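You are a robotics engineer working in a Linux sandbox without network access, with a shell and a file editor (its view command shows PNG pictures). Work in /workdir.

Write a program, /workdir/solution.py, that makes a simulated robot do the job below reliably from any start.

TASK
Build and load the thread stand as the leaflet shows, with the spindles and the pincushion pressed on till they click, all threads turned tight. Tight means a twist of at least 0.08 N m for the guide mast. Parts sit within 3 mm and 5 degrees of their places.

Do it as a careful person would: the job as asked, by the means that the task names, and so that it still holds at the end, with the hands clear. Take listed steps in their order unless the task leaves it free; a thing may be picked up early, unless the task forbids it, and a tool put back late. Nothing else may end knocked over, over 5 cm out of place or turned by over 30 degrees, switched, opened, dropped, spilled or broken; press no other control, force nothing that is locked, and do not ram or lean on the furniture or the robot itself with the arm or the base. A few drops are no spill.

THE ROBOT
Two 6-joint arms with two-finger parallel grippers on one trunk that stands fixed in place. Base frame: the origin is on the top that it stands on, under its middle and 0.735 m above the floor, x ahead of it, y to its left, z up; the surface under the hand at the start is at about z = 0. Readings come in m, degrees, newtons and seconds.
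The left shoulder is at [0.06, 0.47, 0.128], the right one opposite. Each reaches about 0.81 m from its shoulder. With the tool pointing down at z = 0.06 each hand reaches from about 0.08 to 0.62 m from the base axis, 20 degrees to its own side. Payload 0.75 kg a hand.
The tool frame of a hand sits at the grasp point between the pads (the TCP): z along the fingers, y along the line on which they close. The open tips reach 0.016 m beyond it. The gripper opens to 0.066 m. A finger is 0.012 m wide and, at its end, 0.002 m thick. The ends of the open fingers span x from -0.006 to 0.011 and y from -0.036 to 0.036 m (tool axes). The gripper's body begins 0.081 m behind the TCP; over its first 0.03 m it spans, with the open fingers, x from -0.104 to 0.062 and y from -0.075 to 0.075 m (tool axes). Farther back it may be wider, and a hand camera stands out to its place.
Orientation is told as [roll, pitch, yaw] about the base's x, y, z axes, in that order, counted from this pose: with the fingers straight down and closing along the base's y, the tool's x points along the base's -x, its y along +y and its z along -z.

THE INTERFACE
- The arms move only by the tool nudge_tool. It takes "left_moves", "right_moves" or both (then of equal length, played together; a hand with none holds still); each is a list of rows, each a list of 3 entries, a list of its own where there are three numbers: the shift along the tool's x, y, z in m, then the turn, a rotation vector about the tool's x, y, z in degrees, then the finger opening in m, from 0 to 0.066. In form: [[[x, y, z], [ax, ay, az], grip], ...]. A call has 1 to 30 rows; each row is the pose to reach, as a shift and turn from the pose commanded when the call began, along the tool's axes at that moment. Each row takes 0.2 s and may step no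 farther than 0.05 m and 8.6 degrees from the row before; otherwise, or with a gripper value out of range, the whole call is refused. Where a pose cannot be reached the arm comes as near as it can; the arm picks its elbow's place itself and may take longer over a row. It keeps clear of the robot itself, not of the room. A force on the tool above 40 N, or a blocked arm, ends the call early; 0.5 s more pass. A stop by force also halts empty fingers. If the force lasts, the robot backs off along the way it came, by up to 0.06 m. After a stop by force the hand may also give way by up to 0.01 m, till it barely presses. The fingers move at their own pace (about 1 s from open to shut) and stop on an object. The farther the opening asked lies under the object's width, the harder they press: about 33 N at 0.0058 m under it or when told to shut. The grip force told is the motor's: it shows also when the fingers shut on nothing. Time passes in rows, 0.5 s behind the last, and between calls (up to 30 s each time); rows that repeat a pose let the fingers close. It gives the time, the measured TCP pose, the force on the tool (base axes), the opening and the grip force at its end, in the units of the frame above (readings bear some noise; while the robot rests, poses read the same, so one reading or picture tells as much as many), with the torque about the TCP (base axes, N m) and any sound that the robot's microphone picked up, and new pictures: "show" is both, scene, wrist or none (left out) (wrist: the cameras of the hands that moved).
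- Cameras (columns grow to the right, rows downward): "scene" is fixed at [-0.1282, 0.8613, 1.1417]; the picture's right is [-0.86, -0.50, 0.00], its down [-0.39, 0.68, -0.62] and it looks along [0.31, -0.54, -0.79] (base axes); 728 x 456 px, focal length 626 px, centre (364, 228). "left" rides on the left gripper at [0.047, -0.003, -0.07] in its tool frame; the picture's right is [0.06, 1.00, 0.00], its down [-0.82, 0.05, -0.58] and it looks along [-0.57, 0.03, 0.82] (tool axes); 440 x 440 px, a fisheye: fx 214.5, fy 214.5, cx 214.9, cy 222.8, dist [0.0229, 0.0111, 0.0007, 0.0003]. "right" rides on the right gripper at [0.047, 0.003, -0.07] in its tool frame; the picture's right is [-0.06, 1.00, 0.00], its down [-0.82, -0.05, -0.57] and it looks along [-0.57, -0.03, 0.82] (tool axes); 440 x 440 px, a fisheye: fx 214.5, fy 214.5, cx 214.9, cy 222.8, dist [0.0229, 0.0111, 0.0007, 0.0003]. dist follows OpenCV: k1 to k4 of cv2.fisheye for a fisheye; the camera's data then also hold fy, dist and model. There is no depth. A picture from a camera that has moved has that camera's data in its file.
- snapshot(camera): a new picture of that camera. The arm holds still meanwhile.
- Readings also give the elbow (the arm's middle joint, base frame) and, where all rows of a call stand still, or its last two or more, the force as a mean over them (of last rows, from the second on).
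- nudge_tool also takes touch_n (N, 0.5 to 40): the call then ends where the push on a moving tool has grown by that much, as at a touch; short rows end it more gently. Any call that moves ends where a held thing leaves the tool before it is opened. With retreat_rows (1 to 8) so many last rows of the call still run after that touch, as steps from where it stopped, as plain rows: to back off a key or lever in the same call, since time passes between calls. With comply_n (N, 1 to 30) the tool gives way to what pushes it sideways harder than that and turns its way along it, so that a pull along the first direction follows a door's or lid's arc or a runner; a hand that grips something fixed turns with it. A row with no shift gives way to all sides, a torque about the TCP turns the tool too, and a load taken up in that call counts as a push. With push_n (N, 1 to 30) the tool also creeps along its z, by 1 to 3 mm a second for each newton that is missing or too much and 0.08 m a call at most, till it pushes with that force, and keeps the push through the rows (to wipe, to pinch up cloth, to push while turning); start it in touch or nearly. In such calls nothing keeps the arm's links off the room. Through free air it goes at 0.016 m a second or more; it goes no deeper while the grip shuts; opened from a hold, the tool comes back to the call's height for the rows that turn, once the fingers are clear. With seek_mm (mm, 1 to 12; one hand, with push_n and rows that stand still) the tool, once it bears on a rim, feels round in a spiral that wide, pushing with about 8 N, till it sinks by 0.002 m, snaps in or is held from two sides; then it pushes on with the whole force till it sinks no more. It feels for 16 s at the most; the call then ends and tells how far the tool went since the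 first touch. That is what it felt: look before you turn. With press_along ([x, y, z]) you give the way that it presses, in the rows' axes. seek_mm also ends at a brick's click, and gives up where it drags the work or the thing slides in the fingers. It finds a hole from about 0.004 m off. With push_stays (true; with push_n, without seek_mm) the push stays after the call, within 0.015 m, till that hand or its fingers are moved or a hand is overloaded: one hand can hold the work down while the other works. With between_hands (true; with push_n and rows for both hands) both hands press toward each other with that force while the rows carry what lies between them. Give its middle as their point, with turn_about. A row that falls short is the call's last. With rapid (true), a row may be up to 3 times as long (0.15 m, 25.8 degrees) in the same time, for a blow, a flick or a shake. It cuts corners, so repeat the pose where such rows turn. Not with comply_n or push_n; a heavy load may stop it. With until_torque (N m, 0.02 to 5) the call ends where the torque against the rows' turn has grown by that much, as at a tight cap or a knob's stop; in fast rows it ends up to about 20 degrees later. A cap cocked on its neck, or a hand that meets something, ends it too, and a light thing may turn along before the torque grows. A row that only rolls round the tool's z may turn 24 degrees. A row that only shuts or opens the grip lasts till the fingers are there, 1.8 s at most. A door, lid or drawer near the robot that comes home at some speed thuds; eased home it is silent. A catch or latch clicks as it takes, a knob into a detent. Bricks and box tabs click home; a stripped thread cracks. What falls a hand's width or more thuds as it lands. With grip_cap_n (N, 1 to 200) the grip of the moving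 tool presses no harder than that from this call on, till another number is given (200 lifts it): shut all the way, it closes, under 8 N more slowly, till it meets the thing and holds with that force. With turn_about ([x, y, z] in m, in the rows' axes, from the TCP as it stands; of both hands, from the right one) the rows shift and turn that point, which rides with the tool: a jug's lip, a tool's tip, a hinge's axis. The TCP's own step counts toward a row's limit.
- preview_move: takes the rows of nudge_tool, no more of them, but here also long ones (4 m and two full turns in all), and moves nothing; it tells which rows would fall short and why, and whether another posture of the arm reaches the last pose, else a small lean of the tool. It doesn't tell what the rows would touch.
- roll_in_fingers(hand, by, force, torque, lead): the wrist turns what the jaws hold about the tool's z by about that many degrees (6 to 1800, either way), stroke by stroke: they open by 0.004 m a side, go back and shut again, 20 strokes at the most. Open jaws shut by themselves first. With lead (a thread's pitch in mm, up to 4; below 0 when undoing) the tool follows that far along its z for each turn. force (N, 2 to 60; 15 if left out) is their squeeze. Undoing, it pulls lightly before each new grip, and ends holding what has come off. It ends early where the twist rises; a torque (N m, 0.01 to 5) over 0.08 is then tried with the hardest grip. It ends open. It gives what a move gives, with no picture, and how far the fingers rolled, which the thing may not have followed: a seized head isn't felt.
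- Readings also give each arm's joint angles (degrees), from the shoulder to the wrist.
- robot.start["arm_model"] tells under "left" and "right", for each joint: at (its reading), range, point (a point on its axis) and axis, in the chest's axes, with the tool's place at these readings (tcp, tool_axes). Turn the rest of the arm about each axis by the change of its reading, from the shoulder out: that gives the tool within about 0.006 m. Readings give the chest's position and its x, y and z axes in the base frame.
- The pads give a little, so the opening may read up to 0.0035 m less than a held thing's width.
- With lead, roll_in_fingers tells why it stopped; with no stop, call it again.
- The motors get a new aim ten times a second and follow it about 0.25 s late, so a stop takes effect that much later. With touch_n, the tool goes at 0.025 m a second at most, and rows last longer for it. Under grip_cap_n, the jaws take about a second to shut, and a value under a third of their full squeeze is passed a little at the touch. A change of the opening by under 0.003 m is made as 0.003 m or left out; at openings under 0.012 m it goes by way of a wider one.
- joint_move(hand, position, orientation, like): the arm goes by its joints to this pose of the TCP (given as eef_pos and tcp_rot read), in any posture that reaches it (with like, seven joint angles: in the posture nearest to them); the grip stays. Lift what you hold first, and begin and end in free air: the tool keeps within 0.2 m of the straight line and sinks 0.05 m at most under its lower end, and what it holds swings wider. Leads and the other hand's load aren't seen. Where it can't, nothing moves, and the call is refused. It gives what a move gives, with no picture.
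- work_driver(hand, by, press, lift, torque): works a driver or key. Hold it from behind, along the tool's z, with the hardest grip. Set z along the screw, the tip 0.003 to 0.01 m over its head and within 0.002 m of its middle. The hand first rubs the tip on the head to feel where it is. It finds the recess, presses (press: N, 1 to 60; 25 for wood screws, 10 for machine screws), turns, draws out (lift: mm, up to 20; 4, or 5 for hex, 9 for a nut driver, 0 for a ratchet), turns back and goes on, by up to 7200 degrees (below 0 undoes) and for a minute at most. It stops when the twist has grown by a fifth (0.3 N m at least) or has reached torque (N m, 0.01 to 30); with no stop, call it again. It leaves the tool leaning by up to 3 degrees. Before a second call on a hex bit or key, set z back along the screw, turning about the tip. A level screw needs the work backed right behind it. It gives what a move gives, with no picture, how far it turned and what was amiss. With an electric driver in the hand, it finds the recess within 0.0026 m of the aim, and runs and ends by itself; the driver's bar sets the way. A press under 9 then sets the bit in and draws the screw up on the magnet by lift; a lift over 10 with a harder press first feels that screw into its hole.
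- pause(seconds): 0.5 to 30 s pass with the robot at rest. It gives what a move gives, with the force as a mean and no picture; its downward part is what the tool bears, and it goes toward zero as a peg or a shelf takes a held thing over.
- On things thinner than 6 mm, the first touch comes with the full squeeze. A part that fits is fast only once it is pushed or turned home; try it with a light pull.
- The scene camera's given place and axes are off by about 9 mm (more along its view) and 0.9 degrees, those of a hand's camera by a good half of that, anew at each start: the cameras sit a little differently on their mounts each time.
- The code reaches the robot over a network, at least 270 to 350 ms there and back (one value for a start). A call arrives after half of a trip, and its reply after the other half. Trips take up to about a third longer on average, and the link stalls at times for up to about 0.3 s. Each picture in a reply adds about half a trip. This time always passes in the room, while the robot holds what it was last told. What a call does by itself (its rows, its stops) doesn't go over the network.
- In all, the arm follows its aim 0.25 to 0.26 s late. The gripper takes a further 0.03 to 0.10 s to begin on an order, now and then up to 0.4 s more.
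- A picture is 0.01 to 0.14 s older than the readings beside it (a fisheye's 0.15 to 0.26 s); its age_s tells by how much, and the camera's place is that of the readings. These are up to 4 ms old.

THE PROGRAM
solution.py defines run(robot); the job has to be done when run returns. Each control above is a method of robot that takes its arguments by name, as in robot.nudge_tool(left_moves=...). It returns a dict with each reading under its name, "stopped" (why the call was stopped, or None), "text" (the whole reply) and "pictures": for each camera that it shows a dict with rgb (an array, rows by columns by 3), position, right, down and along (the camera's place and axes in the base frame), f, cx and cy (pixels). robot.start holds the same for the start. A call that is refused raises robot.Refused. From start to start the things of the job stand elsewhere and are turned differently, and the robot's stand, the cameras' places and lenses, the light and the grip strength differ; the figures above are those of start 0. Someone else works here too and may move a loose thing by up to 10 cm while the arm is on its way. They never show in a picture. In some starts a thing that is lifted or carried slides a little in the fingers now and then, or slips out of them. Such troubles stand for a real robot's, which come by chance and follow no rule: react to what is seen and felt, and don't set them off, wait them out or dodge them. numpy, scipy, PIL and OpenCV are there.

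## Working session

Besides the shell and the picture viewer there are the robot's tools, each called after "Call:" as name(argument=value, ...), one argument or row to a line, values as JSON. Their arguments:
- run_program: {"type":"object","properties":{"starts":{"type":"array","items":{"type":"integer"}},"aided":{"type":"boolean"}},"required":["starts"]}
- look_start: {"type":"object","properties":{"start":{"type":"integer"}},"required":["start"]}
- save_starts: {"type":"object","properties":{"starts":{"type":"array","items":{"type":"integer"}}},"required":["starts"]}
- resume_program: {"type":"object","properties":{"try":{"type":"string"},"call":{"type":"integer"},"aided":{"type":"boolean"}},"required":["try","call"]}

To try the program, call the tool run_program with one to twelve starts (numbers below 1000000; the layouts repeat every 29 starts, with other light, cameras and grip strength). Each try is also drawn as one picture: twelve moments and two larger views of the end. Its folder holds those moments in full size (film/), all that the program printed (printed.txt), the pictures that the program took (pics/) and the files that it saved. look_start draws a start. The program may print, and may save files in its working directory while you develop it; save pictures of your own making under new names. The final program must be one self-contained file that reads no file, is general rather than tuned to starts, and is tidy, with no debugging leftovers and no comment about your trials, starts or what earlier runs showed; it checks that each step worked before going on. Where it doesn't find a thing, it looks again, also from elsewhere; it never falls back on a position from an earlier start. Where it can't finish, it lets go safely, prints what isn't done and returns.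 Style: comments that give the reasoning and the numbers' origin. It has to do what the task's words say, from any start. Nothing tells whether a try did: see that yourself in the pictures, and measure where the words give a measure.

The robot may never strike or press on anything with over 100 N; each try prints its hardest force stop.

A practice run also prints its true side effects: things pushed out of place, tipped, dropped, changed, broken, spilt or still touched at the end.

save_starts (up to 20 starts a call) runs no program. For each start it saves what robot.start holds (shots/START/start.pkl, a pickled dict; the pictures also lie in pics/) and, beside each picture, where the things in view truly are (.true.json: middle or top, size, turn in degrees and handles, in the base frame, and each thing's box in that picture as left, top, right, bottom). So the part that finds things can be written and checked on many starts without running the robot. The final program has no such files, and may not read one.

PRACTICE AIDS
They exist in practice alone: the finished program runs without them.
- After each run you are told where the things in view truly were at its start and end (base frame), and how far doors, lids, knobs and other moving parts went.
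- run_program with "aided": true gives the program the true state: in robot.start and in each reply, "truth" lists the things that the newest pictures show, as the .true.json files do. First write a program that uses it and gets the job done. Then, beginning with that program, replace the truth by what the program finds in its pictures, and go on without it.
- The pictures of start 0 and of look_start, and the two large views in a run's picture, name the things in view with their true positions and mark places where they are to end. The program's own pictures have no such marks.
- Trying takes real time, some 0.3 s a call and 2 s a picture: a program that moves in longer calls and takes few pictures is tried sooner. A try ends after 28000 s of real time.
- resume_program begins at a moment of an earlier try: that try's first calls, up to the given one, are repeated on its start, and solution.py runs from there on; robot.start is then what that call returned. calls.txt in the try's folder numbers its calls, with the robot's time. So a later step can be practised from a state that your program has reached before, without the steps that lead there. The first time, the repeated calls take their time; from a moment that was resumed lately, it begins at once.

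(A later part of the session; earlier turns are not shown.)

```bash
cd /workdir && cat src/p8_handling.py
```

```text
# ----------------------------------------------------------------------------
# Looking round, taking parts and putting them down.
# ----------------------------------------------------------------------------
# For the left hand, and mirrored for the right: x, y, z in m, yaw and lean in degrees. The
# first looks lie over all that can stand on the table; the resting hand is out of the other's way.
FIRST_LOOK = (0.27, 0.20, 0.22, 0, 25)
SURVEY = [(0.30, 0.10, 0.22, -40, 0), (0.22, 0.10, 0.21, -70, -10), (0.37, 0.12, 0.21, -15, 10),
          (0.38, 0.30, 0.22, 10, 5), (0.43, 0.43, 0.22, 20, 10), (0.28, 0.36, 0.23, -50, -15)]
REST = (0.34, 0.36, 0.26, 0, 0)
# Where to look, one after the other, for a part that the first looks don't show.
SEARCH_POINTS = [np.array([x, y, 0.02]) for x in (0.2, 0.39, 0.58) for y in (-0.45, -0.25, -0.05, 0.15, 0.33, 0.5)]
# The coloured parts come first, as they can then be left out when the pale ones are sought.
PARTS = {RACK: 1, BAR: 1, CONES[0]: 1, CONES[2]: 1, CUSHION: 1, CONES[1]: 1, BOBBINS[0]: 1, BOBBINS[2]: 1,
         BOBBINS[1]: 1, HOLDER: 3, MAST: 2, SPINDLE: 3}


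def posture(hand, x, y, z, yaw, lean):
    return pose((x, SIDE[hand] * y, z), tool_axes(SIDE[hand] * yaw * DEG, lean * DEG))


def play_in_hand(kind):
    """How far a part may sit otherwise in the hand than meant, as a twist about the pads. They fix
    where it is between them, but it can shift along them and swing about the line on which they close."""
    return np.r_[0.0012, 0.0003, 0.0015, 0.4 * DEG, 0.8 * DEG, (0.01 if kind.round else 0.4) * DEG]


def slid(in_hand, twist):
    return pose(PAD) @ from_twist(twist) @ pose(-PAD) @ in_hand


def track(load, view, camera, bumped):
    """Correct the pose of a part in the hand, and tell whether it is recognised. It is taken to have
    moved only if that explains clearly more of its edges. From one camera a slide and a swing can look
    alike; but its weight makes it slide down, and a bump makes it swing."""
    outline, back = any_shade(load.kind.outline), inverse(camera)

    def fit_near(start, doubt, handicap):
        factor = np.linalg.cholesky(doubt)
        fit = fit_outlines([(view, outline)], lambda z: [back @ slid(start, factor @ z)], 6)
        return (fit.found[0] / (fit.seen[0] + 3) - handicap, slid(start, factor @ fit.z),
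                factor @ np.linalg.inv(fit.weight) @ factor.T)

    play = np.diag(play_in_hand(load.kind)) ** 2
    options = [fit_near(load.in_hand, load.doubt + 0.1**2 * play + np.diag([0, 0, 0, 0, bumped * 0.3 * DEG, 0]) ** 2, 0)]
    if options[0][0] < 0.85:
        down = unit(-view.tool[2, :3] * [1, 0, 1])
        aside, sunk = MM * np.mgrid[-4:4.1, -8:22.1].reshape(2, -1)
        shifts, leads = aside[:, None] * np.cross(EY, down) + sunk[:, None] * down, []
        for angle in DEG * np.r_[-40:-10:3, -10:10, 10:41:3]:
            swung = slid(load.in_hand, np.r_[0, 0, 0, angle * EY])
            poses = np.tile(swung, (len(shifts), 1, 1))
            poses[:, :3, 3] += shifts
            oddness = (0.02 * np.log1p(abs(angle) / DEG) * (0.7 if bumped else 2) + 15 * abs(aside)
                       + 0.02 * np.log1p(abs(sunk) / MM) * np.where(bumped | (sunk < 0), 2.5, 0.7))
            merits = rough_merits(view, back @ poses, outline(apply(inverse(swung), camera[:3, 3]))) - 0.7 * oddness
            leads.append((merits.max(), poses[merits.argmax()], oddness[merits.argmax()]))
        options += [fit_near(start, load.doubt + 0.4**2 * play + np.diag([0, 0, 0, 0, DEG, 0]) ** 2, 0.04 + oddness)
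                    for _, start, oddness in sorted(leads, key=lambda lead: -lead[0])[:3]]
    merit, where, doubt = max(options, key=lambda option: option[0])
    if DEBUG: DEBUG("note", "in hand", load.kind.name, (to_twist(pose(-PAD) @ where @ inverse(load.in_hand) @ pose(PAD)) * [1e3, 1e3, 1e3, 57, 57, 57]).round(1), "%.2f %.2f" % (options[0][0], merit))
    if merit > 0.42:
        load.in_hand, load.doubt = where, doubt
    return merit > 0.42


class Handler(Rig):
    def __init__(self, robot):
        super().__init__(robot)
        self.scene = Scene(self.calibration)
        self.racked = list(RACK_SLOTS)
        self.lost_at = None  # where the part that went missing last was

    # Moving.

    def other(self, arm):
        return self.arms["left" if arm.hand == "right" else "right"]

    def check(self, arm, stopped=None):
        """Raise if the last move was stopped, or if the load is no longer between the fingers."""
        if arm.load is not None and arm.width < 0.4 * arm.load.kind.width:
            name, arm.load, self.lost_at = arm.load.kind.name, None, arm.tool[:3, 3]
            raise Trouble(f"the {name} slipped out of the {arm.hand} hand")
        if stopped:
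            raise Trouble(f"the {arm.hand} hand was stopped: {stopped}")

    def travel(self, arm, goal):
        things, arm.jitter = self.scene.things + [Thing(HAND, self.other(arm).tool)], np.eye(4)
        self.check(arm, arm.follow(route(self.scene, arm, goal, things) + [goal]))

    def move(self, arm, goal, step):
        self.check(arm, arm.line(goal, step))

    def lift(self, arm, rise):
        self.move(arm, shifted(arm.tool, rise * UP), 0.008)

    def creep_down(self, arm, goal, point, depth, within=0.001, spin=False):
        """Creep till a point of the tool is right over where it is at the goal, and then down through
        there to this depth, or till it meets something. Gives the depth that it got to."""
        behind, forces, centred = 0.0, [arm.force[2]], False  # behind: by how much it has failed to sink as told
        for count in range(50):
            miss, turned = arm.miss(goal, point), spin * yaw_of(goal @ inverse(arm.tool))
            off = norm(miss[:2]) + 0.11 * abs(turned) + 1e-6  # only the bar can be turned amiss; its holes are 0.11 m out
            centred = centred or behind > 0.001 or miss[2] > -0.0022 and off < within * (1 + count / 20)
            # The vertical force reads steadily to about 1 N as long as the hand keeps sinking. Past
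            # the goal, friction on a chamfer may have to be overcome.
            push = 5 if miss[2] > 0.0012 else 2.5
            meets = arm.force[2] > (np.median(forces) + push if behind > 0.001 else max(forces[0], 0) + 12)
            if centred and miss[2] > depth or behind > 0.0035 + 0.001 * push or meets:
                break
            sink = 0.0008 if centred else np.clip(-miss[2] - 0.0016, -0.0008, 0.0013)
            # Farther down, a chamfer may be guiding it, so only a large offset is worked against.
            gain = 0.7 * (1 if not centred or miss[2] < -0.0008 else max(0, 1 - 0.0012 / off))
            forces.append(arm.force[2])
            self.check(arm, arm.creep(point, np.r_[gain * np.clip(miss[:2], -0.002, 0.002), -sink], gain * turned))
            behind = max(0.0, behind + sink - (arm.miss(goal, point)[2] - miss[2])) * (miss[2] > -0.004)
            if DEBUG: DEBUG("learn", "creep", arm.miss(goal, point) / MM, "behind %.1f" % (behind / MM), centred, arm.force)
        return arm.miss(goal, point)[2]

    def settle(self, arm, goal, point=PAD, depth=-0.0005, within=0.001):
        """Come down to a pose, the last 5 mm by creeping."""
        self.move(arm, arm.poised(goal, point, 0.005), 0.005)
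        return self.creep_down(arm, goal, point, depth, within)

    def rest(self, arm):
        goal = posture(arm.hand, *REST)
        if norm(arm.miss(goal)) > 0.04:
            self.travel(arm, goal)

    def use(self, hand):
        self.rest(self.other(self.arms[hand]))
        return self.arms[hand]

    # Looking.

    def loads(self):
        return [Thing(arm.load.kind, arm.tool @ arm.load.in_hand) for arm in self.arms.values() if arm.load]

    def learn(self, view, share=0.5):
        """Let a view improve the calibration by the mat and the plate, or else by one of them.
        Tells whether it shows the plate where that is taken to be."""
        self.calibration.locate(view)
        clear = masked(view, self.loads() + [thing for thing in self.scene.things if thing.kind not in (PLATE, POST, FOOT)])
        shown = (self.calibration.learn(clear, ["mat", "plate"], share) or self.calibration.learn(clear, ["plate"], 0.8)
                 or self.calibration.learn(clear, ["mat"], share))
        view.jitter = clear.jitter
        self.calibration.locate(view)
        self.scene.update()
        plate = self.scene.plate.pose
        edges = plate_outline(apply(inverse(plate), view.camera[:3, 3]))
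        view.faces_plate = clear.shows(view.pixels(apply(plate, edges[:, :3]))).sum() > 18
        view.shows_plate = "plate" in shown
        return view.shows_plate

    def see(self, arm):
        view = self.look(arm.hand)
        self.learn(view)
        arm.jitter = view.jitter
        return view

    def see_point(self, point, earlier=()):
        """A view of a point by the empty hand that is best placed for it, or None."""
        options = [(*viewpoint(self.scene, hand, point, earlier), hand) for hand, arm in self.arms.items() if not arm.load]
        cost, tool, hand = min(options, key=lambda option: option[0] + 2 * norm(self.arms[option[2]].tool[:3, 3] - point))
        if not np.isfinite(cost):
            return None
        arm = self.use(hand)
        arm.grip = OPEN
        self.travel(arm, tool)
        return self.see(arm)

    def survey(self):
        """Calibrate both arms, and find the mat, the base and the easel."""
        views = []
        self.move(self.arms["right"], posture("right", *REST), 0.04)
        for hand, arm in self.arms.items():
            for yaw in (0, -25, 25):  # the fingers have to stand out against what lies behind them
                self.move(arm, posture(hand, *FIRST_LOOK) @ pose(rotation=about_z(yaw * DEG)), 0.04)
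                fingers = []
                for opening in (0.025, 0.045, OPEN):
                    arm.set_grip(opening)
                    fingers.append(self.look(hand))
                if self.calibration.learn_mount(fingers):
                    break
            views.append(fingers[-1])
            for numbers in SURVEY:
                self.move(arm, posture(hand, *numbers), 0.04)
                views.append(self.look(hand))
            self.move(arm, posture(hand, *REST), 0.04)
        self.orient(views)
        return views

    def orient(self, views):
        """The mat alone gives a rough calibration, good enough to find the base. As one of its edges
        can be mistaken, the filter then starts again with both, till the views agree."""
        calibration, fresh = self.calibration, copy.deepcopy(self.calibration)
        guess = best_rectangle(from_above(views, MAT_TOP, darkness)[0], MAT_HALF, 0.05, DEG * np.arange(-99, -80, 3))
        calibration.doubt("mat", 0.02, 0.03, guess)
        for view in views:
            calibration.learn(view, ["mat"], 0.7)
        # The mat is grey, so it tells each camera's colour cast.
        grid = apply(self.scene.mat, np.mgrid[-1:1:20j, -1:1:20j, 0:1].reshape(3, -1).T * np.r_[MAT_HALF, 0])
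        for view in views:
            calibration.locate(view)
        for hand, white in self.white.items():
            greys = np.vstack([view.colours(view.pixels(grid))[view.shows(view.pixels(grid))] for view in views if view.hand == hand])
            white[:] = np.median(greys / (greys.mean(1, keepdims=True) + 1e-3), 0)
        guesses = calibration.state[calibration.FLAT["mat"]], plate_place(views)
        self.scene.things.append(self.scene.plate)
        for attempt in range(4):
            calibration.state, calibration.covariance = fresh.state.copy(), fresh.covariance.copy()
            for name, guess in zip(("mat", "plate"), guesses):
                calibration.doubt(name, 0.012, 0.04, guess)
            for view in views:
                view.jitter = np.eye(4)
            shown = [view.hand for view in views[attempt:] + views[:attempt] if self.learn(view, 0.7)]
            self.note("orient", attempt, shown.count("left"), shown.count("right"))
            if min(shown.count(hand) for hand in SIDE) >= 3:
                break
        else:
            raise Trouble("the views don't agree on where the mat and the base are")
        for view in views:
            calibration.locate(view)
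        self.scene.things.append(Thing(EASEL, easel_pose(views, self.scene.mat)))

    def missing(self, kind):
        return PARTS[kind] - len(self.scene.all(kind)) - sum(bool(arm.load and arm.load.kind is kind) for arm in self.arms.values())

    def take_stock(self, views):
        """Enter the missing parts that the views show; gives places where others may be."""
        hints = []
        for kind in PARTS:
            for merit, where in self.scene.find(kind, views, self.missing(kind)) if self.missing(kind) > 0 else ():
                thing = Thing(kind, where)
                self.note("found", kind.name, thing.middle / MM, "tilt %.0f merit %.2f" % (thing.tilt / DEG, merit))
                if merit < SURE:
                    hints += [thing.middle] * bool(merit > 0.6 * SURE)
                    continue
                self.scene.things.append(thing)
                for post_kind, x in self.racked if kind is RACK else ():
                    self.scene.things.append(Thing(post_kind, None))
                    self.scene.things[-1].carrier, self.scene.things[-1].seat = thing, pose((x, 0, RACK_FLOOR))
                self.scene.update()
        return hints

    def search(self, views=(), near=None):
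        """Look round till all parts are known: first near where one was lost, then at what
        might be one, then all over the table, where the least has been seen first."""
        views, points, tried = list(views), list(SEARCH_POINTS), []
        hints = self.take_stock(views) if views else [] if near is None else [np.r_[near[:2], 0.02]]
        while any(self.missing(kind) > 0 for kind in PARTS) and points:
            hints = [hint for hint in hints if sum(norm(hint - other) < 0.03 for other in tried) < 1]
            if near is None:
                points.sort(key=lambda point: -min([norm((view.camera[:3, 3] - point)[:2]) for view in views], default=0) - point[0] - self.search_bias(point))
            else:
                points.sort(key=lambda point: norm(point - near))
            tried.append(hints[0] if hints and len(tried) < 2 * (len(SEARCH_POINTS) - len(points)) + 3 else points.pop(0))
            view = self.see_point(tried[-1], views)
            if view is not None:
                views.append(view)
                hints = self.take_stock(views)

    def search_bias(self, point):
        """The parts of a kind lie together: the pale ones to the left, the coloured to the right."""
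        return 0.5 * any(self.missing(kind) > 0 and (point[1] > 0.1) == (kind in (HOLDER, BAR, RACK)) for kind in PARTS)

    def sight(self, arm, thing):
        """Look at a loose part from where the hand is and correct its pose; raise if it is gone."""
        view, anchor = self.see(arm), thing.carrier or thing
        clear = masked(view, self.loads() + [post for post in self.scene.things if post.carrier is anchor])
        views = [clear] if anchor.kind is RACK else views_of(thing.middle, [clear], self.scene.without(thing))
        merit, where = self.scene.identify(anchor.kind, views, anchor.middle[:2], 0.004, yaw_of(anchor.pose), anchor.pose)
        self.note("sight", anchor.kind.name, (apply(where, anchor.kind.middle) - anchor.middle) / MM, "tilt %.0f merit %.2f" % (angle_between(where[:3, 2], UP) / DEG, merit))
        if DEBUG and views: DEBUG("picture", views[0], where, anchor.kind)
        # To be believed at the very place where it is expected, it needn't show so clearly.
        if merit < SURE - 0.1 * (norm(apply(where, anchor.kind.middle) - anchor.middle) < 0.003):
            self.scene.forget(anchor)
            self.lost_at = anchor.middle
            raise Trouble(f"the {anchor.kind.name} is no longer where it was")
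        anchor.pose = where
        self.scene.update()
        return view

    def sight_load(self, arm, view, bumped=False):
        """Correct the pose of the part in a hand; tells whether the view shows it."""
        load, view = arm.load, masked(view, [])
        near = apply(load.in_hand, load.kind.points)
        view.cover(apply(view.tool, near[near[:, 2] < PAD[2]]), free=1)  # the fingers lie behind that end
        shown = track(load, view, self.calibration.camera_in_tool(arm.hand), bumped)
        if DEBUG: DEBUG("picture", view, view.tool @ load.in_hand, load.kind)
        return shown

    def inspect(self, arm):
        """Measure how a rod sits in the hand. It is a mirror, so its foot shows only against the white table."""
        self.use(arm.hand)
        for tool in itertools.islice(backdrops(self.scene, arm), 3):
            self.travel(arm, tool)
            if self.sight_load(arm, self.see(arm), bumped=True):
                return
        raise Trouble(f"the {arm.load.kind.name} can't be made out in the {arm.hand} hand")

    def shifted_in_hand(self, arm, view):
        """Whether the top of a rod, which is near the camera and always shows well, has moved in the picture."""
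        trial, view = copy.copy(arm.load), masked(view, [])
        points = apply(trial.in_hand, trial.kind.points)
        view.cover(apply(view.tool, points[points[:, 2] > 0]))
        view.cover(apply(view.tool, points[points[:, 2] < -0.01]), free=1)
        if not track(trial, view, self.calibration.camera_in_tool(arm.hand), True):
            return True
        tops = [view.pixels(apply(view.tool @ load.in_hand, 2 * load.kind.middle)) for load in (trial, arm.load)]
        self.note("top moved %.1f px" % norm(tops[0] - tops[1]))
        return norm(tops[0] - tops[1]) > 1.5

    # Taking and putting down.

    def pick(self, move):
        arm, thing, kind = self.use(move.hand), move.thing, move.thing.kind
        tool = pick_station(self.scene, arm.hand, thing, move.hold)[1]
        arm.grip, rise, planned = pick_opening(thing), pick_rise(thing), tool
        self.travel(arm, shifted(tool, rise * UP))
        for last in (False, True):
            self.sight(arm, thing)
            tool = turned_like(kind, thing.pose, move.hold, tool)
            if norm(tool[:3, 3] - planned[:3, 3]) > 0.012 or norm(to_twist(inverse(tool) @ planned)[3:]) > 12 * DEG:
                self.move(arm, shifted(planned, rise * UP), 0.012)
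                raise Trouble(f"the {kind.name} lies otherwise than it seemed")
            self.settle(arm, tool) if last else self.move(arm, shifted(tool, 0.02 * UP), 0.009)
        self.note("pick", kind.name, arm.hand, arm.miss(tool, PAD) / MM, "lean %.0f" % (angle_between(tool[:3, 2], -UP) / DEG))
        if norm(arm.miss(tool, PAD)) < 0.005:
            arm.set_grip(0)
        if not -0.0035 < arm.width - kind.width < 0.004:
            width = arm.width
            self.let_go(arm, pick_opening(thing), rise)
            raise Trouble(f"the fingers met {width / MM:.0f} mm instead of the {kind.name}")
        # The pads have drawn the part to their middle and its axis into their plane.
        in_hand = inverse(arm.tool) @ thing.pose
        grip = apply(in_hand, apply(move.hold, PAD) * UP)
        rotation = turn_onto(in_hand[:3, 2], in_hand[:3, 2] * [1, 0, 1]) @ in_hand[:3, :3]
        if not kind.round:
            rotation = turn_onto(rotation[:, 1], np.sign(rotation[1, 1]) * EY) @ rotation
        thing.in_hand = pose(grip * [1, 0, 1], rotation) @ pose(-apply(move.hold, PAD) * UP)
        thing.doubt = np.diag(play_in_hand(kind)) ** 2
        if thing.carrier is not None and thing.carrier.kind is RACK:
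            self.racked.remove((kind, thing.seat[0, 3]))
        thing.carrier, arm.load = None, thing
        self.scene.forget(thing)
        self.lift(arm, rise)
        if kind not in RODS:
            self.sight_load(arm, self.see(arm))
        return arm

    def let_go(self, arm, opening, rise):
        """Open the fingers where they are and draw the hand up."""
        arm.bear(0)
        arm.set_grip(opening)
        thing, arm.load = arm.load, None
        if thing is not None:
            thing.pose = arm.tool @ thing.in_hand
            self.scene.things.append(thing)
        self.lift(arm, rise)

    def station(self, arm, goal):
        """The cost and the tool's pose for setting the load down at a goal."""
        raised = goal._replace(where=shifted(goal.where, 0.002 * UP))  # a slide in the fingers may have used up the tips' room
        return place_station(self.scene, arm.hand, arm.load, inverse(arm.load.in_hand), raised)

    def carry(self, arm, goal):
        """Bring the load over its goal; gives the tool's pose at the goal."""
        cost, tool = self.station(arm, goal)
        if not np.isfinite(cost):
            raise Trouble(f"the {arm.load.kind.name} is held so that it can't be put in its place")
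        self.travel(self.use(arm.hand), shifted(tool, goal.rise * UP))
        return tool

    def put_down(self, arm, goal):
        thing = arm.load
        tool = self.carry(arm, goal)
        for last in (False, True):
            self.sight_load(arm, self.see(arm))
            where = self.scene.rested(thing.kind, apply(goal.where, thing.kind.middle)[:2], goal.where[:3, :3])
            tool = turned_like(thing.kind, where, inverse(thing.in_hand), tool)
            self.settle(arm, tool, PAD, 0.006, 0.003) if last else self.move(arm, shifted(tool, 0.02 * UP), 0.009)
        self.note("put down", thing.kind.name, arm.miss(tool) / MM)
        self.let_go(arm, pick_opening(thing), goal.rise)
        thing.pose = self.scene.rested(thing.kind, thing.middle[:2], goal.where[:3, :3])
        self.sight(arm, thing)

    def stow(self, arm):
        """Put down what a hand holds, in the steadiest way that its hold allows."""
        thing = arm.load
        thing.pose = arm.tool @ thing.in_hand
        for tilt in sorted([0.0, *thing.kind.rests], reverse=thing.kind in RODS):
            goals, costs = free_spots(self.scene, thing, tilt, {arm.hand}, ())
            costs = [cost + self.station(arm, goal)[0] for cost, goal in zip(costs, goals)]
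            if np.isfinite(costs).any():
                return self.put_down(arm, goals[np.argmin(costs)])
        raise Trouble(f"the {arm.hand} hand finds no place to put down the {thing.kind.name}")

    def set_aside(self, thing, hand, keep_out=()):
        """Put a part upright, or nearer to that, where this hand can take it well."""
        # One that is upside down is first let go a little short of lying on its side.
        move = NO_MOVE
        for tilt in [0.0] * (thing.tilt < 135 * DEG) + [rest + 17 * DEG for rest in thing.kind.rests[:1] if thing.tilt > 50 * DEG]:
            for hands in ({hand}, set(SIDE)) if move is NO_MOVE else ():
                if move.cost > 5:
                    spots = free_spots(self.scene, thing, tilt, hands, keep_out)
                    move = min(move, best_move(self.scene, thing, *spots), key=lambda move: move.cost)
        if move is NO_MOVE:
            raise Trouble(f"no hand can move the {thing.kind.name}")
        self.note("aside", thing.kind.name, move.hand, thing.middle / MM, move.goal.where[:3, 3] / MM, "%.1f" % move.cost)
        self.put_down(self.pick(move), move.goal)

    def note(self, *words):
        self.robot.note(*words)
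```

```bash
cd /workdir && cat src/p3_calibration.py src/p5_parts.py
```

```text
# ----------------------------------------------------------------------------
# Calibration: one Kalman filter for both arms' errors, the cameras' mounts, the
# mat and the stand's base plate. Every picture that shows them improves it.
# ----------------------------------------------------------------------------
# The mat and the plate, measured in rectified pictures. The plate's x runs along it
# toward the pincushion's peg, its y from the bobbin pins toward the masts' studs.
MAT_HALF = np.array([0.429, 0.169])
MAT_TOP = 0.009
TABLE_HALF = np.array([0.615, 0.39])  # the mat lies within 0.01 m of the middle of a top 0.01 m larger
PLATE_HALF = np.array([0.130, 0.065])
PLATE_TOP = 0.014
HOLES = [np.array([x, 0.0, PLATE_TOP]) for x in (-0.068, 0.0, 0.068)]
HOLE_RADIUS = 0.004
PINS = [np.array([x, -0.046, PLATE_TOP]) for x in (-0.068, 0.0, 0.068)]
STUDS = [np.array([x, 0.047, PLATE_TOP]) for x in (-0.110, 0.110)]
PEG = np.array([0.110, -0.043, PLATE_TOP])
TIP_HEIGHT, TIP_RADIUS = 0.0148, 0.0022
STUD_SHAPE = Round([(2.8, 0), (2.8, 8), (2, 9)], (-1.5, 0.6, 0.6, 0), spacing=2)
PEG_SHAPE = Round([(4, 0), (4, 9)], (-0.8, 0.2, 0.5, 0), spacing=2)

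# A finger's edges as its camera sees them (tool frame, y from the pad's face), triangulated
# from pictures at several openings; and a loose rim round all that the finger covers.
FINGER_EDGES = [((8.27, 2.27, 15), (15.27, 18.0, -20), (0, 1, 1), 14),
                ((8, 0.12, 15.84), (0, 0.12, 15.84), (0, -1, 0), 5),
                ((-2.1, 0.25, 14), (-21.6, 5.58, -40), (0, -1, 0), 16)]
FINGER_SHADOW = MM * np.array([[9.5, -1, 17], [-3, -1, 17], [-37, 8.5, -80], [-37, 120, -80],
                               [30, 120, -50], [26, 40, -38], [17, 19, -19], [9.5, 3, 17]])


def finger_outline(width):
    edges = [line_edge((MM * np.array(a) + width / 2 * EY) * [1, side, 1],
                       (MM * np.array(b) + width / 2 * EY) * [1, side, 1],
                       np.array(outward) * [1, side, 1], DARKER, count)
             for a, b, outward, count in FINGER_EDGES for side in (1, -1)]
    return lambda eye: np.vstack(edges)


def mat_outline(eye):
    return slab_edges(eye, MAT_HALF, -MAT_TOP, 0, DARKER, DARKER, 0.015)


def plate_outline(eye):
    # The plate is told by its blue-green tint, which the shadow beside it lacks.
    edges = [slab_edges(eye, PLATE_HALF, 0, PLATE_TOP, (1.6, -0.65, -0.65, 0), (2, -1, -1, 0), 0.006)]
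    # Where a side is seen broadly, the top is brighter than that.
    creases = slab_edges(np.zeros(3), PLATE_HALF, 0, PLATE_TOP, None, BRIGHTER, 0.006)
    edges.append(creases[((eye - creases[:, :3]) * creases[:, 6:9]).sum(1) > 0.15 * eye[2]])
    edges += [ring_edge(hole, HOLE_RADIUS, DARKER, 10) for hole in HOLES]
    for place, shape in ((STUDS[0], STUD_SHAPE), (STUDS[1], STUD_SHAPE), (PEG, PEG_SHAPE)):
        edges.append(shape.outline(eye - place) + np.r_[place, np.zeros(10)])
    # A pin's round tip mirrors the ceiling, and so shows as a bright disc from all sides.
    for tip in np.array(PINS) + TIP_HEIGHT * UP:
        disc = ring_edge(np.zeros(3), TIP_RADIUS, BRIGHTER, 12)
        disc[:, :9] = (disc[:, :9].reshape(-1, 3) @ turn_onto(UP, eye - tip).T).reshape(-1, 9)
        edges.append(disc + np.r_[tip, np.zeros(10)])
    return np.vstack(edges)


class Calibration:
    # For each arm: six joint offsets, the shoulder's place, two link lengths, the camera's
    # mount. The spreads follow the task's figures (2 to 6 degrees at the tool; a camera some
    # 5 mm and 0.5 degrees off, more along its view).
    ARM_SPREAD = np.r_[DEG * np.array([1.3, 0.8, 0.8, 2.5, 2.0, 2.5]), [1.2 * MM] * 5,
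                       MM * np.array([4, 4, 9]), [0.35 * DEG] * 3]
    ARM = {"left": slice(0, 17), "right": slice(17, 34)}
    FLAT = {"mat": slice(34, 37), "plate": slice(37, 40)}  # x, y, yaw
    # What no model explains of one reading: the encoders' steps and the gears' play.
    JITTER = np.r_[[0.5 * MM] * 3, [0.12 * DEG] * 3]

    def __init__(self, start):
        self.state = np.zeros(40)
        self.covariance = np.diag(np.r_[self.ARM_SPREAD, self.ARM_SPREAD, [1e-6] * 6] ** 2)
        self.mount = {hand: inverse(tool_reading(start, hand)) @ camera_of(start["pictures"][hand])
                      for hand in SIDE}

    def tool(self, hand, joints, state=None):
        """Where the tool truly is when the joints read so."""
        errors = (self.state if state is None else state)[self.ARM[hand]]
        return shifted(forward(hand, joints + errors[:6], errors[9:11]), errors[6:9])

    def joints(self, hand, tool):
        """What the joints read when the tool truly is there."""
        errors = self.state[self.ARM[hand]]
        aim = shifted(tool, -errors[6:9])
        joints = joints_for(hand, aim)
        stretch = forward(hand, joints, errors[9:11])[:3, 3] - forward(hand, joints)[:3, 3]
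        return joints_for(hand, shifted(aim, -stretch)) - errors[:6]

    def camera_in_tool(self, hand, state=None):
        errors = (self.state if state is None else state)[self.ARM[hand]]
        return self.mount[hand] @ from_twist(errors[11:])

    def frame(self, name, state=None):
        return flat_pose(*(self.state if state is None else state)[self.FLAT[name]], MAT_TOP)

    def locate(self, view):
        """Give a view the poses that the readings and the calibration so far tell."""
        view.tool = self.tool(view.hand, view.joints) @ view.jitter
        view.camera = view.tool @ self.camera_in_tool(view.hand)
        view.uncover()
        view.cover_fingers()

    def doubt(self, name, shift, angle, guess=None):
        """Admit that the mat or the plate may have moved so far, or start from a new guess."""
        part = self.FLAT[name]
        if guess is not None:
            self.state[part] = guess
            self.covariance[part, :] = self.covariance[:, part] = 0
        self.covariance[part, part] += np.diag([shift, shift, angle]) ** 2

    def _absorb(self, fit, factor):
        size = len(self.state)
        self.state = self.state + factor @ fit.z[:size]
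        self.covariance = factor @ np.linalg.inv(fit.weight)[:size, :size] @ factor.T

    def learn_mount(self, views):
        """Place a camera on its hand by where it sees the fingers."""
        factor = np.linalg.cholesky(self.covariance)
        for view in views:
            view.uncover()
        fit = fit_outlines(
            [(view, finger_outline(view.width)) for view in views],
            lambda z: [inverse(self.camera_in_tool(views[0].hand, self.state + factor @ z))] * len(views),
            len(self.state))
        good = fit.found.sum() > 0.75 * fit.seen.sum()
        if good:
            self._absorb(fit, factor)
        for view in views:
            self.locate(view)
        return good

    def _fit_view(self, view, names, covariance):
        factor, size = np.linalg.cholesky(covariance), len(self.state)

        def place(z):
            state = self.state + factor @ z[:size]
            tool = self.tool(view.hand, view.joints, state) @ from_twist(self.JITTER * z[size:])
            world = inverse(tool @ self.camera_in_tool(view.hand, state))
            return [world @ self.frame(name, state) for name in names]

        outlines = {"mat": mat_outline, "plate": plate_outline}
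        return fit_outlines([(view, outlines[name]) for name in names], place, size + 6), factor

    def learn(self, view, names, share):
        """Refine the filter and the view's pose by the mat, the plate or both in it, unless the
        picture has less than this share of their edges. Gives those that it shows clearly."""
        fit, factor = self._fit_view(view, names, self.covariance)
        if names[-1] == "plate" and fit.found[-1] < 0.85 * fit.seen[-1]:
            # The plate slides easily. It is taken to have been nudged if that explains clearly more edges.
            nudged = self._fit_view(view, names, self.covariance + np.diag(np.r_[np.zeros(37), 0.004, 0.004, 0.025] ** 2))
            if nudged[0].found.sum() > fit.found.sum() + 5 + 0.04 * fit.seen[-1]:
                fit, factor = nudged
                if DEBUG: DEBUG('note', 'nudged', (factor @ fit.z[:40])[37:] * [1e3, 1e3, 57], fit.found, fit.seen)
        if DEBUG: DEBUG('learn', names, fit.found, fit.seen, '%.1f' % norm(fit.z))
        if fit.found.sum() < 12 or (fit.found < share * fit.seen - 6).any() or norm(fit.z) > 7:
            return []
        view.jitter = from_twist(self.JITTER * fit.z[-6:])
        self._absorb(fit, factor)
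        self.locate(view)
        return list(itertools.compress(names, fit.found > np.clip(0.7 * fit.seen, 10, 25)))


def tool_reading(reply, hand):
    rotation = Rotation.from_euler("xyz", reply[hand + "_tcp_rot"], degrees=True).as_matrix()
    return pose(reply[hand + "_eef_pos"], rotation @ TOOL_DOWN)




# ----------------------------------------------------------------------------
# The parts: their looks, their bulk and where to grip them. Sizes are in mm,
# measured in rectified pictures; a part's origin is the middle of its foot.
# ----------------------------------------------------------------------------
class Solid:
    """An upright cylinder (one half-width) or a box (two) between two heights, in mm."""

    def __init__(self, half, bottom, top, x=0, y=0):
        self.centre = MM * np.array([x, y, (bottom + top) / 2])
        self.half = MM * np.r_[half, (top - bottom) / 2]

    def distance(self, points):
        local = points - self.centre
        if len(self.half) == 2:
            local = np.stack([np.hypot(local[..., 0], local[..., 1]), local[..., 2]], -1)
        beyond = abs(local) - self.half
        return np.sqrt((np.maximum(beyond, 0) ** 2).sum(-1)) + np.minimum(beyond.max(-1), 0)

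    def points(self, spacing):
        """Points on the surface, at most this far apart."""
        ticks = [np.linspace(-h, h, int(np.ceil(2 * h / spacing)) + 1) for h in self.half]
        if len(self.half) == 2:
            count = max(8, int(2 * np.pi * self.half[0] / spacing))
            return np.vstack([ring_edge(self.centre + z * UP, self.half[0], DARKER, count)[:, :3]
                              for z in ticks[1]])
        grid = np.array(list(itertools.product(*ticks)))
        return self.centre + grid[(abs(grid) > self.half - 1e-9).any(1)]


# tone: (red - green) + i (blue - yellow) over the brightness, and how far its hue varies.
# look: the weights of red, green and blue whose sum rises from this colour to grey.
Colour = namedtuple("Colour", "tone spread look")
BLUE = Colour(-0.12 + 0.88j, 16 * DEG, (0.7, 0.35, -0.85, 0))
BEIGE = Colour(0.07 - 0.22j, 25 * DEG, (-0.9, 0, 0.9, 0))
PINK = Colour(0.9 - 0.03j, 14 * DEG, (-0.45, 0.8, -0.2, 0))
RED = Colour(1.12 - 0.5j, 11 * DEG, (-0.8, 0.2, 0.6, 0))
WOOD = Colour(0.22 - 0.40j, 25 * DEG, (-0.8, 0, 0.8, 0))
THREADS = {"blue": BLUE, "beige": BEIGE, "pink": PINK}  # the leaflet's order, toward the peg


class Kind:
    """grip: the height at which the pads hold it; width: what the opening then reads;
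    rests: the tilts in degrees, other than upright, at which it can lie; round: whether
    it is the same from all sides."""

    def __init__(self, name, outline, solids, colours=(), grip=0, width=0, rests=()):
        self.name, self.outline, self.solids, self.colours = name, outline, solids, colours
        self.grip, self.width, self.rests = MM * grip, MM * width, DEG * np.array(rests)
        self.points = np.vstack([solid.points(0.008) for solid in solids])
        self.middle = self.points[:, 2].max() / 2 * UP
        self.radius = np.hypot(*self.points[:, :2].T).max()
        self.round = all(len(solid.half) == 2 for solid in solids)
        # For colours to be looked up, a round part needs points on its end faces too.
        inner = [self.points * [part, part, 1] for part in ((1, 0.65) if self.round else (1,))]
        self.skin = np.vstack([points[abs(self.distance(points)) < MM] for points in inner])

    def distance(self, points):
        return np.min([solid.distance(points) for solid in self.solids], 0)


def block(half, height, holes=()):
    """The outline of a wooden block with holes (x, radius) along its middle."""
    rings = [ring_edge(MM * np.array([x, 0, height]), MM * radius, DARKER, int(3 * radius)) for x, radius in holes]
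    return lambda eye: np.vstack([slab_edges(eye, MM * np.array(half), 0, MM * height,
                                             WOOD.look, WOOD.look, 0.005), *rings])


def cone(colour):
    """The outline of a cone of thread on its white flange, and of the white tube that stands out of it."""
    thread = Round([(22, 5), (17.9, 61), (9.8, 64.5)], colour.look, [(25, 0.5, BRIGHTER)])
    tube = Round([(9.8, 64.5), (9.8, 69.7)], -np.array(colour.look), [(7.35, 69.7, DARKER)], spacing=2)
    return lambda eye: np.vstack([thread.outline(eye), tube.outline(eye)])


MAST = Kind("mast",
            Round([(6.9, 0), (6.9, 134.6), (5.5, 136), (3.9, 136), (3.9, 147.8), (2.4, 149.3)], ANY_SHADE,
                  [(5.5, 136, ANY_SHADE), (2.4, 149.3, ANY_SHADE)], spacing=1.3).outline,
            [Solid(7, 0, 136), Solid(3.9, 136, 149)], (), 82, 12.5, [90])
SPINDLE = Kind("spindle",
               Round([(3.8, 0), (3.8, 89), (2.8, 90)], ANY_SHADE, [(2.8, 90, ANY_SHADE)], spacing=0.8).outline,
               [Solid(3.8, 0, 90)], (), 38, 6.6, [90])
RODS = (MAST, SPINDLE)
HOLDER = Kind("cone holder",
              Round([(18, 0), (18, 3.5), (11.8, 3.5), (8.3, 29.8)], BRIGHTER,
                    [(4.4, 29.8, DARKER), (8.3, 29.8, ANY_SHADE)], spacing=2).outline,
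              [Solid(18, 0, 4), Solid(11.5, 4, 16), Solid(10, 16, 30)], (), 18, 19.5, [107, 180])
CUSHION = Kind("pincushion",
               Round([(15.1, 0), (15.1, 10), (14, 10)]
                     + [(16.5 * np.cos(angle), 16.5 + 12 * np.sin(angle)) for angle in np.linspace(-0.3, 1.4, 7)],
                     RED.look, [(4, 0, DARKER), (15.1, 0, WOOD.look)]).outline,
               [Solid(15.1, 0, 11), Solid(16.5, 11, 23), Solid(11, 23, 28)], (WOOD, RED), 17, 32, [83, 180])
CONES = [Kind(name + " cone", cone(colour),
              [Solid(25, 0, 5), Solid(22, 5, 35), Solid(20, 35, 63), Solid(10, 63, 70)],
              (colour,), 45, 36, [97]) for name, colour in THREADS.items()]
BOBBINS = [Kind(name + " bobbin", Round([(12.6, 0), (12.6, 11)], colour.look, [(2.9, 11, DARKER)]).outline,
                [Solid(12.6, 0, 11)], (colour,), 8, 24.1, [90]) for name, colour in THREADS.items()]
BAR = Kind("guide bar", block((122, 10), 9, [(-110, 4.6), (-68, 2.3), (0, 2.3), (68, 2.3), (110, 4.6)]), [Solid((122, 10), 0, 9)], (WOOD,), 6.5, 19)
RACK = Kind("rack", block((114, 30), 24), [Solid((114, 30), 0, 24)], (WOOD,))
RACK_SLOTS = [(MAST, -0.09), (SPINDLE, -0.045), (SPINDLE, 0.0), (SPINDLE, 0.045), (MAST, 0.09)]
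RACK_FLOOR = 0.004  # the height at which the masts and spindles stand in the rack
PLATE = Kind("base", plate_outline,
             [Solid(PLATE_HALF / MM, 0, 14), Solid(4, 14, 23, *PEG[:2] / MM),
              *[Solid(3, 14, 23, *stud[:2] / MM) for stud in STUDS],
              *[Solid(2.5, 14, 30, *pin[:2] / MM) for pin in PINS]])
# The leaflet's easel, from the middle of its foot up its slope, and the robot's own post and feet.
EASEL = Kind("easel", None, [Solid((215, 15), -10, 305, 0, 15)])
POST = Kind("post", None, [Solid(65, 0, 600)])
FOOT = Kind("arm's foot", None, [Solid(112, 0, 50)])
# The hand in the tool's frame, from the task's figures and pictures of one hand by the other:
# the fingers' rail, the motor, the fisheye, the second camera, the wrist and, roughly, the fingers.
HAND = Kind("hand", None, [Solid((22, 76), -108, -72), Solid((32, 30), -200, -108, -3), Solid((20, 11), -93, -70, 42),
                           Solid((35, 23), -135, -82, -70), Solid((45, 45), -230, -135), Solid((25, 45), -72, 16)])


class Thing:
    def __init__(self, kind, where):
        self.kind, self.pose = kind, where
        self.carrier = self.seat = None  # the plate or the rack, and its pose on that
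        self.in_hand = self.doubt = None  # while it is held: its pose in the tool's frame, and the covariance

    @property
    def middle(self):
        return apply(self.pose, self.kind.middle)

    @property
    def points(self):
        return apply(self.pose, self.kind.points)

    @property
    def tilt(self):
        return angle_between(self.pose[:3, 2], UP)

    def distance(self, points):
        return self.kind.distance(apply(inverse(self.pose), points))
```

```bash
cd /workdir && cat src/p2_edges.py src/p2b_shapes.py
```

```text
# ----------------------------------------------------------------------------
# Pictures, and fitting the outlines of known shapes to their edges.
#
# An outline is an array with a row for each edge point, in the shape's frame:
# the point, the edge's direction, the outward direction, a weight for red, green
# and blue (the weighted colour rises outward), and 1 where it may also fall.
# ----------------------------------------------------------------------------
DARKER = (0.33, 0.33, 0.33, 0)
BRIGHTER = (-0.33, -0.33, -0.33, 0)
ANY_SHADE = (0.33, 0.33, 0.33, 1)
PROFILE_STEP = 0.5  # px between the samples across an edge
EDGE_FLOOR = 0.02  # relative change per px that grain and soft shadows stay under
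# Straight edges fit best with the lens's centre this many px off the given one.
CENTRE_OFFSET = np.array([-0.2, -0.9])


class View:
    """A hand camera's picture, with the readings that belong to it."""

    def __init__(self, hand, picture, width, nominal_mount):
        self.hand, self.width, self.rgb = hand, width, picture["rgb"]
        self.focal = np.array([picture["f"], picture["fy"]])
        self.centre = np.array([picture["cx"], picture["cy"]]) + CENTRE_OFFSET
        self.dist = np.array(picture["dist"])
        self.read = camera_of(picture) @ inverse(nominal_mount)
        self.joints = joints_for(hand, self.read)
        self.tool = self.camera = None  # true poses, set by the calibration
        self.jitter = np.eye(4)  # what the calibration's model leaves over in this picture
        self.free = np.ones(self.rgb.shape[:2], np.uint8)
        self.white = np.ones(3)
        self.faces_plate = self.shows_plate = False  # whether it should show the base plate, and does

    def _radius_factor(self, angle):
        return 1 + angle**2 * np.polyval(self.dist[::-1], angle**2)

    def project(self, points):
        """Pixels of points in the camera's frame (OpenCV's fisheye model)."""
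        points = np.asarray(points, float)
        aside = np.hypot(points[..., 0], points[..., 1]) + 1e-12
        angle = np.arctan2(aside, points[..., 2])
        scale = angle * self._radius_factor(angle) / aside
        return points[..., :2] * scale[..., None] * self.focal + self.centre

    def pixels(self, points):
        return self.project(apply(inverse(self.camera), points))

    def ray(self, pixel):
        flat = (np.asarray(pixel, float) - self.centre) / self.focal
        angle = radius = norm(flat) + 1e-9
        for _ in range(8):
            angle = radius / self._radius_factor(angle)
        return self.camera[:3, :3] @ np.r_[flat / radius * np.sin(angle), np.cos(angle)]

    def at_height(self, pixel, z):
        ray = self.ray(pixel)
        return self.camera[:3, 3] + ray * (z - self.camera[2, 3]) / min(ray[2], -1e-3)

    def shows(self, pixels):
        """Which pixels lie in the picture and are not covered."""
        index = np.round(pixels).astype(int)
        limit = np.array(self.free.shape[::-1]) - 3
        inside = ((index >= 3) & (index < limit)).all(-1)
        index = np.clip(index, 0, limit)
        return inside & (self.free[index[..., 1], index[..., 0]] > 0)

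    def colours(self, pixels):
        grid = np.atleast_2d(pixels).astype(np.float32)
        grid = grid if grid.ndim == 3 else grid[None]
        found = cv2.remap(self.rgb.astype(np.float32), grid[..., 0], grid[..., 1],
                          cv2.INTER_LINEAR, borderMode=cv2.BORDER_REPLICATE)
        return found.reshape(np.shape(pixels)[:-1] + (3,))

    def uncover(self):
        """Everything inside the fisheye's image circle (67 degrees) counts as seen."""
        self.free[:] = 0
        cv2.circle(self.free, tuple(np.int32(self.centre)), int(1.17 * self.focal[0]), 1, -1)

    def cover_fingers(self):
        for side in (1, -1):
            corners = FINGER_SHADOW * [1, side, 1] + [0, side * self.width / 2, 0]
            rim = np.vstack([np.linspace(a, b, 10) for a, b in zip(corners, np.roll(corners, -1, 0))])
            cv2.fillPoly(self.free, [np.int32(np.round(self.pixels(apply(self.tool, rim))))], 0)

    def cover(self, points, free=0):
        """Leave out the part of the picture that the hull of these points takes up; or take it in."""
        local = apply(inverse(self.camera), points)
        local = local[local[:, 2] > 0]
        if len(local) > 2:
            hull = cv2.convexHull(np.int32(np.round(self.project(local))))
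            cv2.fillConvexPoly(self.free, hull, free)
            cv2.polylines(self.free, [hull], True, free, 15 if free else 3)


def camera_of(picture):
    u, _, v = np.linalg.svd(np.c_[picture["right"], picture["down"], picture["along"]])
    return pose(picture["position"], u @ v)


def line_edge(a, b, outward, look, count):
    a, b = np.array(a, float), np.array(b, float)
    points = a + (b - a) * ((np.arange(count) + 0.5) / count)[:, None]
    return np.hstack([points, np.tile(np.r_[unit(b - a), outward, look], (count, 1))])


def ring_edge(centre, radius, look, count):
    angle = np.arange(count) * 2 * np.pi / count
    outward = np.c_[np.cos(angle), np.sin(angle), 0 * angle]
    return np.hstack([centre + radius * outward, np.cross(UP, outward), outward,
                      np.tile(look, (count, 1))])


def slab_edges(eye, half, bottom, top, side_look, top_look, spacing):
    """A slab's silhouette: the lower edge of a side that faces the eye, else the upper one."""
    edges = []
    for axis, sign in itertools.product((0, 1), (1, -1)):
        outward, along = sign * np.eye(3)[axis], half[1 - axis] * np.eye(3)[1 - axis]
        facing = sign * eye[axis] > half[axis]
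        middle = half[axis] * outward + UP * (bottom if facing else top)
        edges.append(line_edge(middle - along, middle + along, outward, side_look if facing else top_look,
                               max(3, int(2 * half[1 - axis] / spacing))))
    return np.vstack(edges)


def any_shade(outline):
    """The outline for a close fit: a colour's edge lies inside a shaded or shiny rim."""
    return lambda eye: outline(eye) * np.r_[np.ones(12), 0] + np.r_[np.zeros(12), 1]


def edge_profiles(view, in_camera, outline, reach):
    """For the outline's visible points: how strongly the picture shows such an edge at each
    offset up to reach px, and how that offset changes with a twist of the shape."""
    edges = outline(inverse(in_camera)[:3, 3])
    edges = edges[view.shows(view.project(apply(in_camera, edges[:, :3])))]
    if not len(edges):
        return np.zeros((0, int(2 * reach / PROFILE_STEP) + 1)), np.zeros((0, 6))
    points, tiny = edges[:, :3], 1e-5
    pixel = view.project(apply(in_camera, points))
    slope = np.stack([view.project(apply(in_camera, points + tiny * e)) - pixel
                      for e in np.eye(3)], -1) / tiny
    along = unit(np.einsum("nij,nj->ni", slope, edges[:, 3:6]))
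    normal = along[:, ::-1] * [1, -1]
    normal *= np.sign(np.einsum("ni,nij,nj->n", normal, slope, edges[:, 6:9]))[:, None]
    by_shift = np.einsum("ni,nij->nj", normal, slope)
    margin = 4
    offsets = np.arange(-reach - margin, reach + margin + 0.01, PROFILE_STEP)
    grid = pixel[:, None] + offsets[:, None] * normal[:, None]
    samples = view.colours(np.vstack([grid + k * along[:, None] for k in (-1.2, 0, 1.2)]))
    samples = samples.reshape(3, len(points), -1, 3).mean(0) / view.white
    # Dividing by the local level makes an edge in shadow count as much as one in the light.
    change = (gaussian_filter1d(samples, 1.4, axis=1, order=1) / PROFILE_STEP
              / (gaussian_filter1d(samples.mean(2, keepdims=True), 8, axis=1) + 12))
    strength = np.einsum("nsc,nc->ns", change, edges[:, 9:12])
    strength = np.where(edges[:, 12:13] > 0, np.sqrt((change**2).mean(2)), strength) * view.shows(grid)
    cut = int(margin / PROFILE_STEP)
    return strength[:, cut:-cut], np.hstack([by_shift, np.cross(points, by_shift)])


def nearest_edges(strength, reach):
    """The offset and strength of each profile's best peak, nearer ones preferred."""
    offsets = np.arange(-reach, reach + 0.01, PROFILE_STEP)
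    peak = (strength[:, 1:-1] > strength[:, :-2]) & (strength[:, 1:-1] >= strength[:, 2:])
    merit = peak * np.maximum(strength[:, 1:-1], 0) * np.exp(-(offsets[1:-1] / reach) ** 2)
    rows, best = np.arange(len(strength)), merit.argmax(1) + 1
    a, b, c = (strength[rows, best + k] for k in (-1, 0, 1))
    found = merit.max(1) > 0
    fine = np.where(found, (a - c) / np.minimum(2 * (a - 2 * b + c), -1e-9), 0)
    return offsets[best] + PROFILE_STEP * fine, b * found


Fit = namedtuple("Fit", "z weight found seen")


def fit_outlines(pairs, place, size, search=True):
    """Find the unknowns z (a priori standard normal) for which the outlines lie on the edges.

    pairs are (view, outline); place(z) gives each shape's pose in its view's camera frame.
    Gives z, its inverse covariance, and for each pair how many points were found and seen.
    """
    def linearise(z):
        poses, tiny = place(z), 1e-3
        back = [inverse(p) for p in poses]
        steps = np.array([[b @ p for b, p in zip(back, place(z + tiny * e))] for e in np.eye(size)])
        twists = np.concatenate([steps[..., :3, 3], steps[..., [2, 0, 1], [1, 2, 0]]], -1)
        return twists.transpose(1, 2, 0) / tiny

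    def measure(z, reach):
        parts = [edge_profiles(view, p, outline, reach) for (view, outline), p in zip(pairs, place(z))]
        owner = np.concatenate([np.full(len(s), i) for i, (s, _) in enumerate(parts)]).astype(int)
        return (np.vstack([s for s, _ in parts]),
                np.vstack([j @ t for (_, j), t in zip(parts, twists)]), owner)

    z = np.zeros(size)
    twists = linearise(z)
    for spread in (1.0, 0.3) if search else ():
        _, jacobian, _ = measure(z, 1)
        if len(jacobian) < 6:
            break
        doubt = spread * np.percentile(np.linalg.norm(jacobian, axis=1), 80)
        if doubt < 1.2:
            break
        reach = int(np.clip(2.5 * doubt, 4, 45))
        strength, jacobian, _ = measure(z, reach)
        z = z + search_edges(strength, jacobian, reach, z, spread)
        twists = linearise(z) if spread == 1.0 else twists
    for reach in (4, 3, 2):
        strength, jacobian, owner = measure(z, reach)
        offset, height = nearest_edges(strength, reach)
        trust, step = np.clip(height / EDGE_FLOOR - 1, 0, 2) / 2, np.zeros(size)
        for scale in (0.6 * reach, 0.4 * reach, 0.8):
            # Neighbouring points err alike, so each counts as if it were 0.7 px uncertain.
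            weight = trust / (1 + ((offset - jacobian @ step) / scale) ** 2) ** 2 / 0.7**2
            normal = jacobian.T @ (jacobian * weight[:, None]) + np.eye(size)
            step = np.linalg.solve(normal, jacobian.T @ (weight * offset) - z)
        z = z + step
    good = (trust > 0) & (abs(offset - jacobian @ step) < 1.0)
    return Fit(z, normal, np.bincount(owner, good, len(pairs)), np.bincount(owner, None, len(pairs)))


def rough_merits(view, poses, edges):
    """From 0 to 1 for each of many poses in the camera's frame: how well these edge points lie,
    to within a few pixels, on edges that run their way."""
    rgb = np.float32(view.rgb / view.white)
    level = cv2.GaussianBlur(rgb.mean(2), (0, 0), 4) + 12
    down, right = (gaussian_filter(rgb, (0.8, 0.8, 0), order=order) for order in ((1, 0, 0), (0, 1, 0)))
    # Doubling a slope's angle makes rising and falling edges alike.
    slopes = gaussian_filter(((right + 1j * down) ** 2).mean(2) / level**2, 1.2)
    pixel, ahead = (view.project(points @ poses[:, :3, :3].transpose(0, 2, 1) + poses[:, None, :3, 3])
                    for points in (edges[:, :3], edges[:, :3] + 1e-4 * edges[:, 3:6]))
    column, row = np.moveaxis(np.clip(pixel.round().astype(int), 0, len(slopes) - 1), -1, 0)
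    across = -(slopes[row, column] / np.exp(2j * np.angle((ahead - pixel) @ [1, 1j]))).real
    return np.where(view.shows(pixel), np.tanh(np.sqrt(np.maximum(across, 0)) / (2 * EDGE_FLOOR)), 0.4).mean(1)


def search_edges(strength, jacobian, reach, z, spread):
    """The step of z that puts the most points on an edge, by ever narrower random trials."""
    rng = np.random.default_rng(0)
    _, gain, ways = np.linalg.svd(jacobian, full_matrices=False)
    ways = ways[: max(1, int((gain > 0.5 * np.sqrt(len(jacobian))).sum()))]
    moves, rows = jacobian @ ways.T, np.arange(len(jacobian))
    merit = np.tanh(np.maximum(strength, 0) / (3 * EDGE_FLOOR))
    mean, factor = np.zeros(len(ways)), spread * np.eye(len(ways))
    for _ in range(7):
        blur = max(1.0, 0.3 * np.median(np.linalg.norm(moves @ factor, axis=1)) / PROFILE_STEP)
        soft = gaussian_filter1d(maximum_filter1d(merit, int(blur) | 1, axis=1), 0.6 * blur, axis=1)
        soft[:, [0, -1]] = 0
        trials = mean + rng.standard_normal((800, len(ways))) @ factor.T
        index = np.clip(((trials @ moves.T + reach) / PROFILE_STEP + 0.5).astype(int), 0, soft.shape[1] - 1)
        score = 60 * soft[rows, index].mean(1) - 0.5 * ((trials @ ways + z) ** 2).sum(1)
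        best = trials[np.argsort(-score)[:30]]
        mean = best.mean(0)
        factor = np.linalg.cholesky(1.4 * np.atleast_2d(np.cov(best.T)) + 1e-8 * np.eye(len(ways)))
    return mean @ ways


class Round:
    """A turned shape: (radius, height) corners in mm from the foot up, and how its
    silhouette looks. rings are further circles in it: (radius, height, look)."""

    def __init__(self, profile, look, rings=(), spacing=2.5):
        corners = MM * np.array([(0, profile[0][1]), *profile, (0, profile[-1][1])], float)
        self.radii, self.heights = corners.T
        self.look, self.spacing = look, spacing * MM
        rise = unit(np.diff(corners, axis=0))
        self.normals = np.c_[rise[:, 1], -rise[:, 0]]  # of each face: outward and upward parts
        # Each convex corner is a circle, of which a stretch can be part of the silhouette.
        circles = [(self._circle(*corners[i + 1], look), self.normals[i], self.normals[i + 1])
                   for i in range(len(rise) - 1)
                   if rise[i, 0] * rise[i + 1, 1] - rise[i, 1] * rise[i + 1, 0] > 1e-3]
        self.circles = np.vstack([points for points, _, _ in circles])
        self.faces = [np.vstack([c[0][:, 6:9] * c[k][0] + UP * c[k][1] for c in circles]) for k in (1, 2)]
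        self.rings = np.vstack([np.zeros((0, 13))] + [self._circle(MM * r, MM * z, ring_look)
                                                      for r, z, ring_look in rings])

    def _circle(self, radius, height, look):
        return ring_edge(height * UP, radius, look, max(12, int(2 * np.pi * radius / self.spacing)))

    def radius_at(self, height):
        return np.interp(height, self.heights + 1e-9 * np.arange(len(self.heights)), self.radii, 0, 0)

    def _hidden(self, points, eye, beyond):
        """Whether the shape lies before these points, or with beyond, anywhere on their rays."""
        steps = 3 * self.radii.max() * np.linspace(-1 if beyond else 0.02, 1, 41) ** 3
        probes = points[:, None] + steps[:, None] * unit(eye - points)[:, None]
        return (np.hypot(probes[..., 0], probes[..., 1]) < self.radius_at(probes[..., 2]) - 0.3 * MM).any(1)

    def outline(self, eye):
        rim = self.circles.copy()
        facing = [((eye - rim[:, :3]) * normals).sum(1) for normals in self.faces]
        rim[:, 6:9] = unit(self.faces[0] * abs(facing[1])[:, None] + self.faces[1] * abs(facing[0])[:, None])
        edges = [rim[facing[0] * facing[1] < 0]]
        bearing, distance = np.arctan2(eye[1], eye[0]), np.hypot(eye[0], eye[1]) + 1e-9
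        for i, (outward, upward) in enumerate(self.normals):
            radii, heights = self.radii[i:i + 2], self.heights[i:i + 2]
            count = int(round(np.hypot(np.ptp(radii), np.ptp(heights)) / self.spacing))
            if outward < 0.05 or not count:
                continue
            cosine = (radii[0] - upward / outward * (eye[2] - heights[0])) / distance
            for side in (1, -1) if abs(cosine) < 1 else ():
                radial = about_z(bearing + side * np.arccos(cosine))[:, 0]
                ends = radii[:, None] * radial + heights[:, None] * UP
                edges.append(line_edge(*ends, outward * radial + upward * UP, self.look, min(count, 14)))
        edges = np.vstack(edges)
        edges = edges[~self._hidden(edges[:, :3], eye, True)]
        return np.vstack([edges, self.rings[~self._hidden(self.rings[:, :3], eye, False)]])
```

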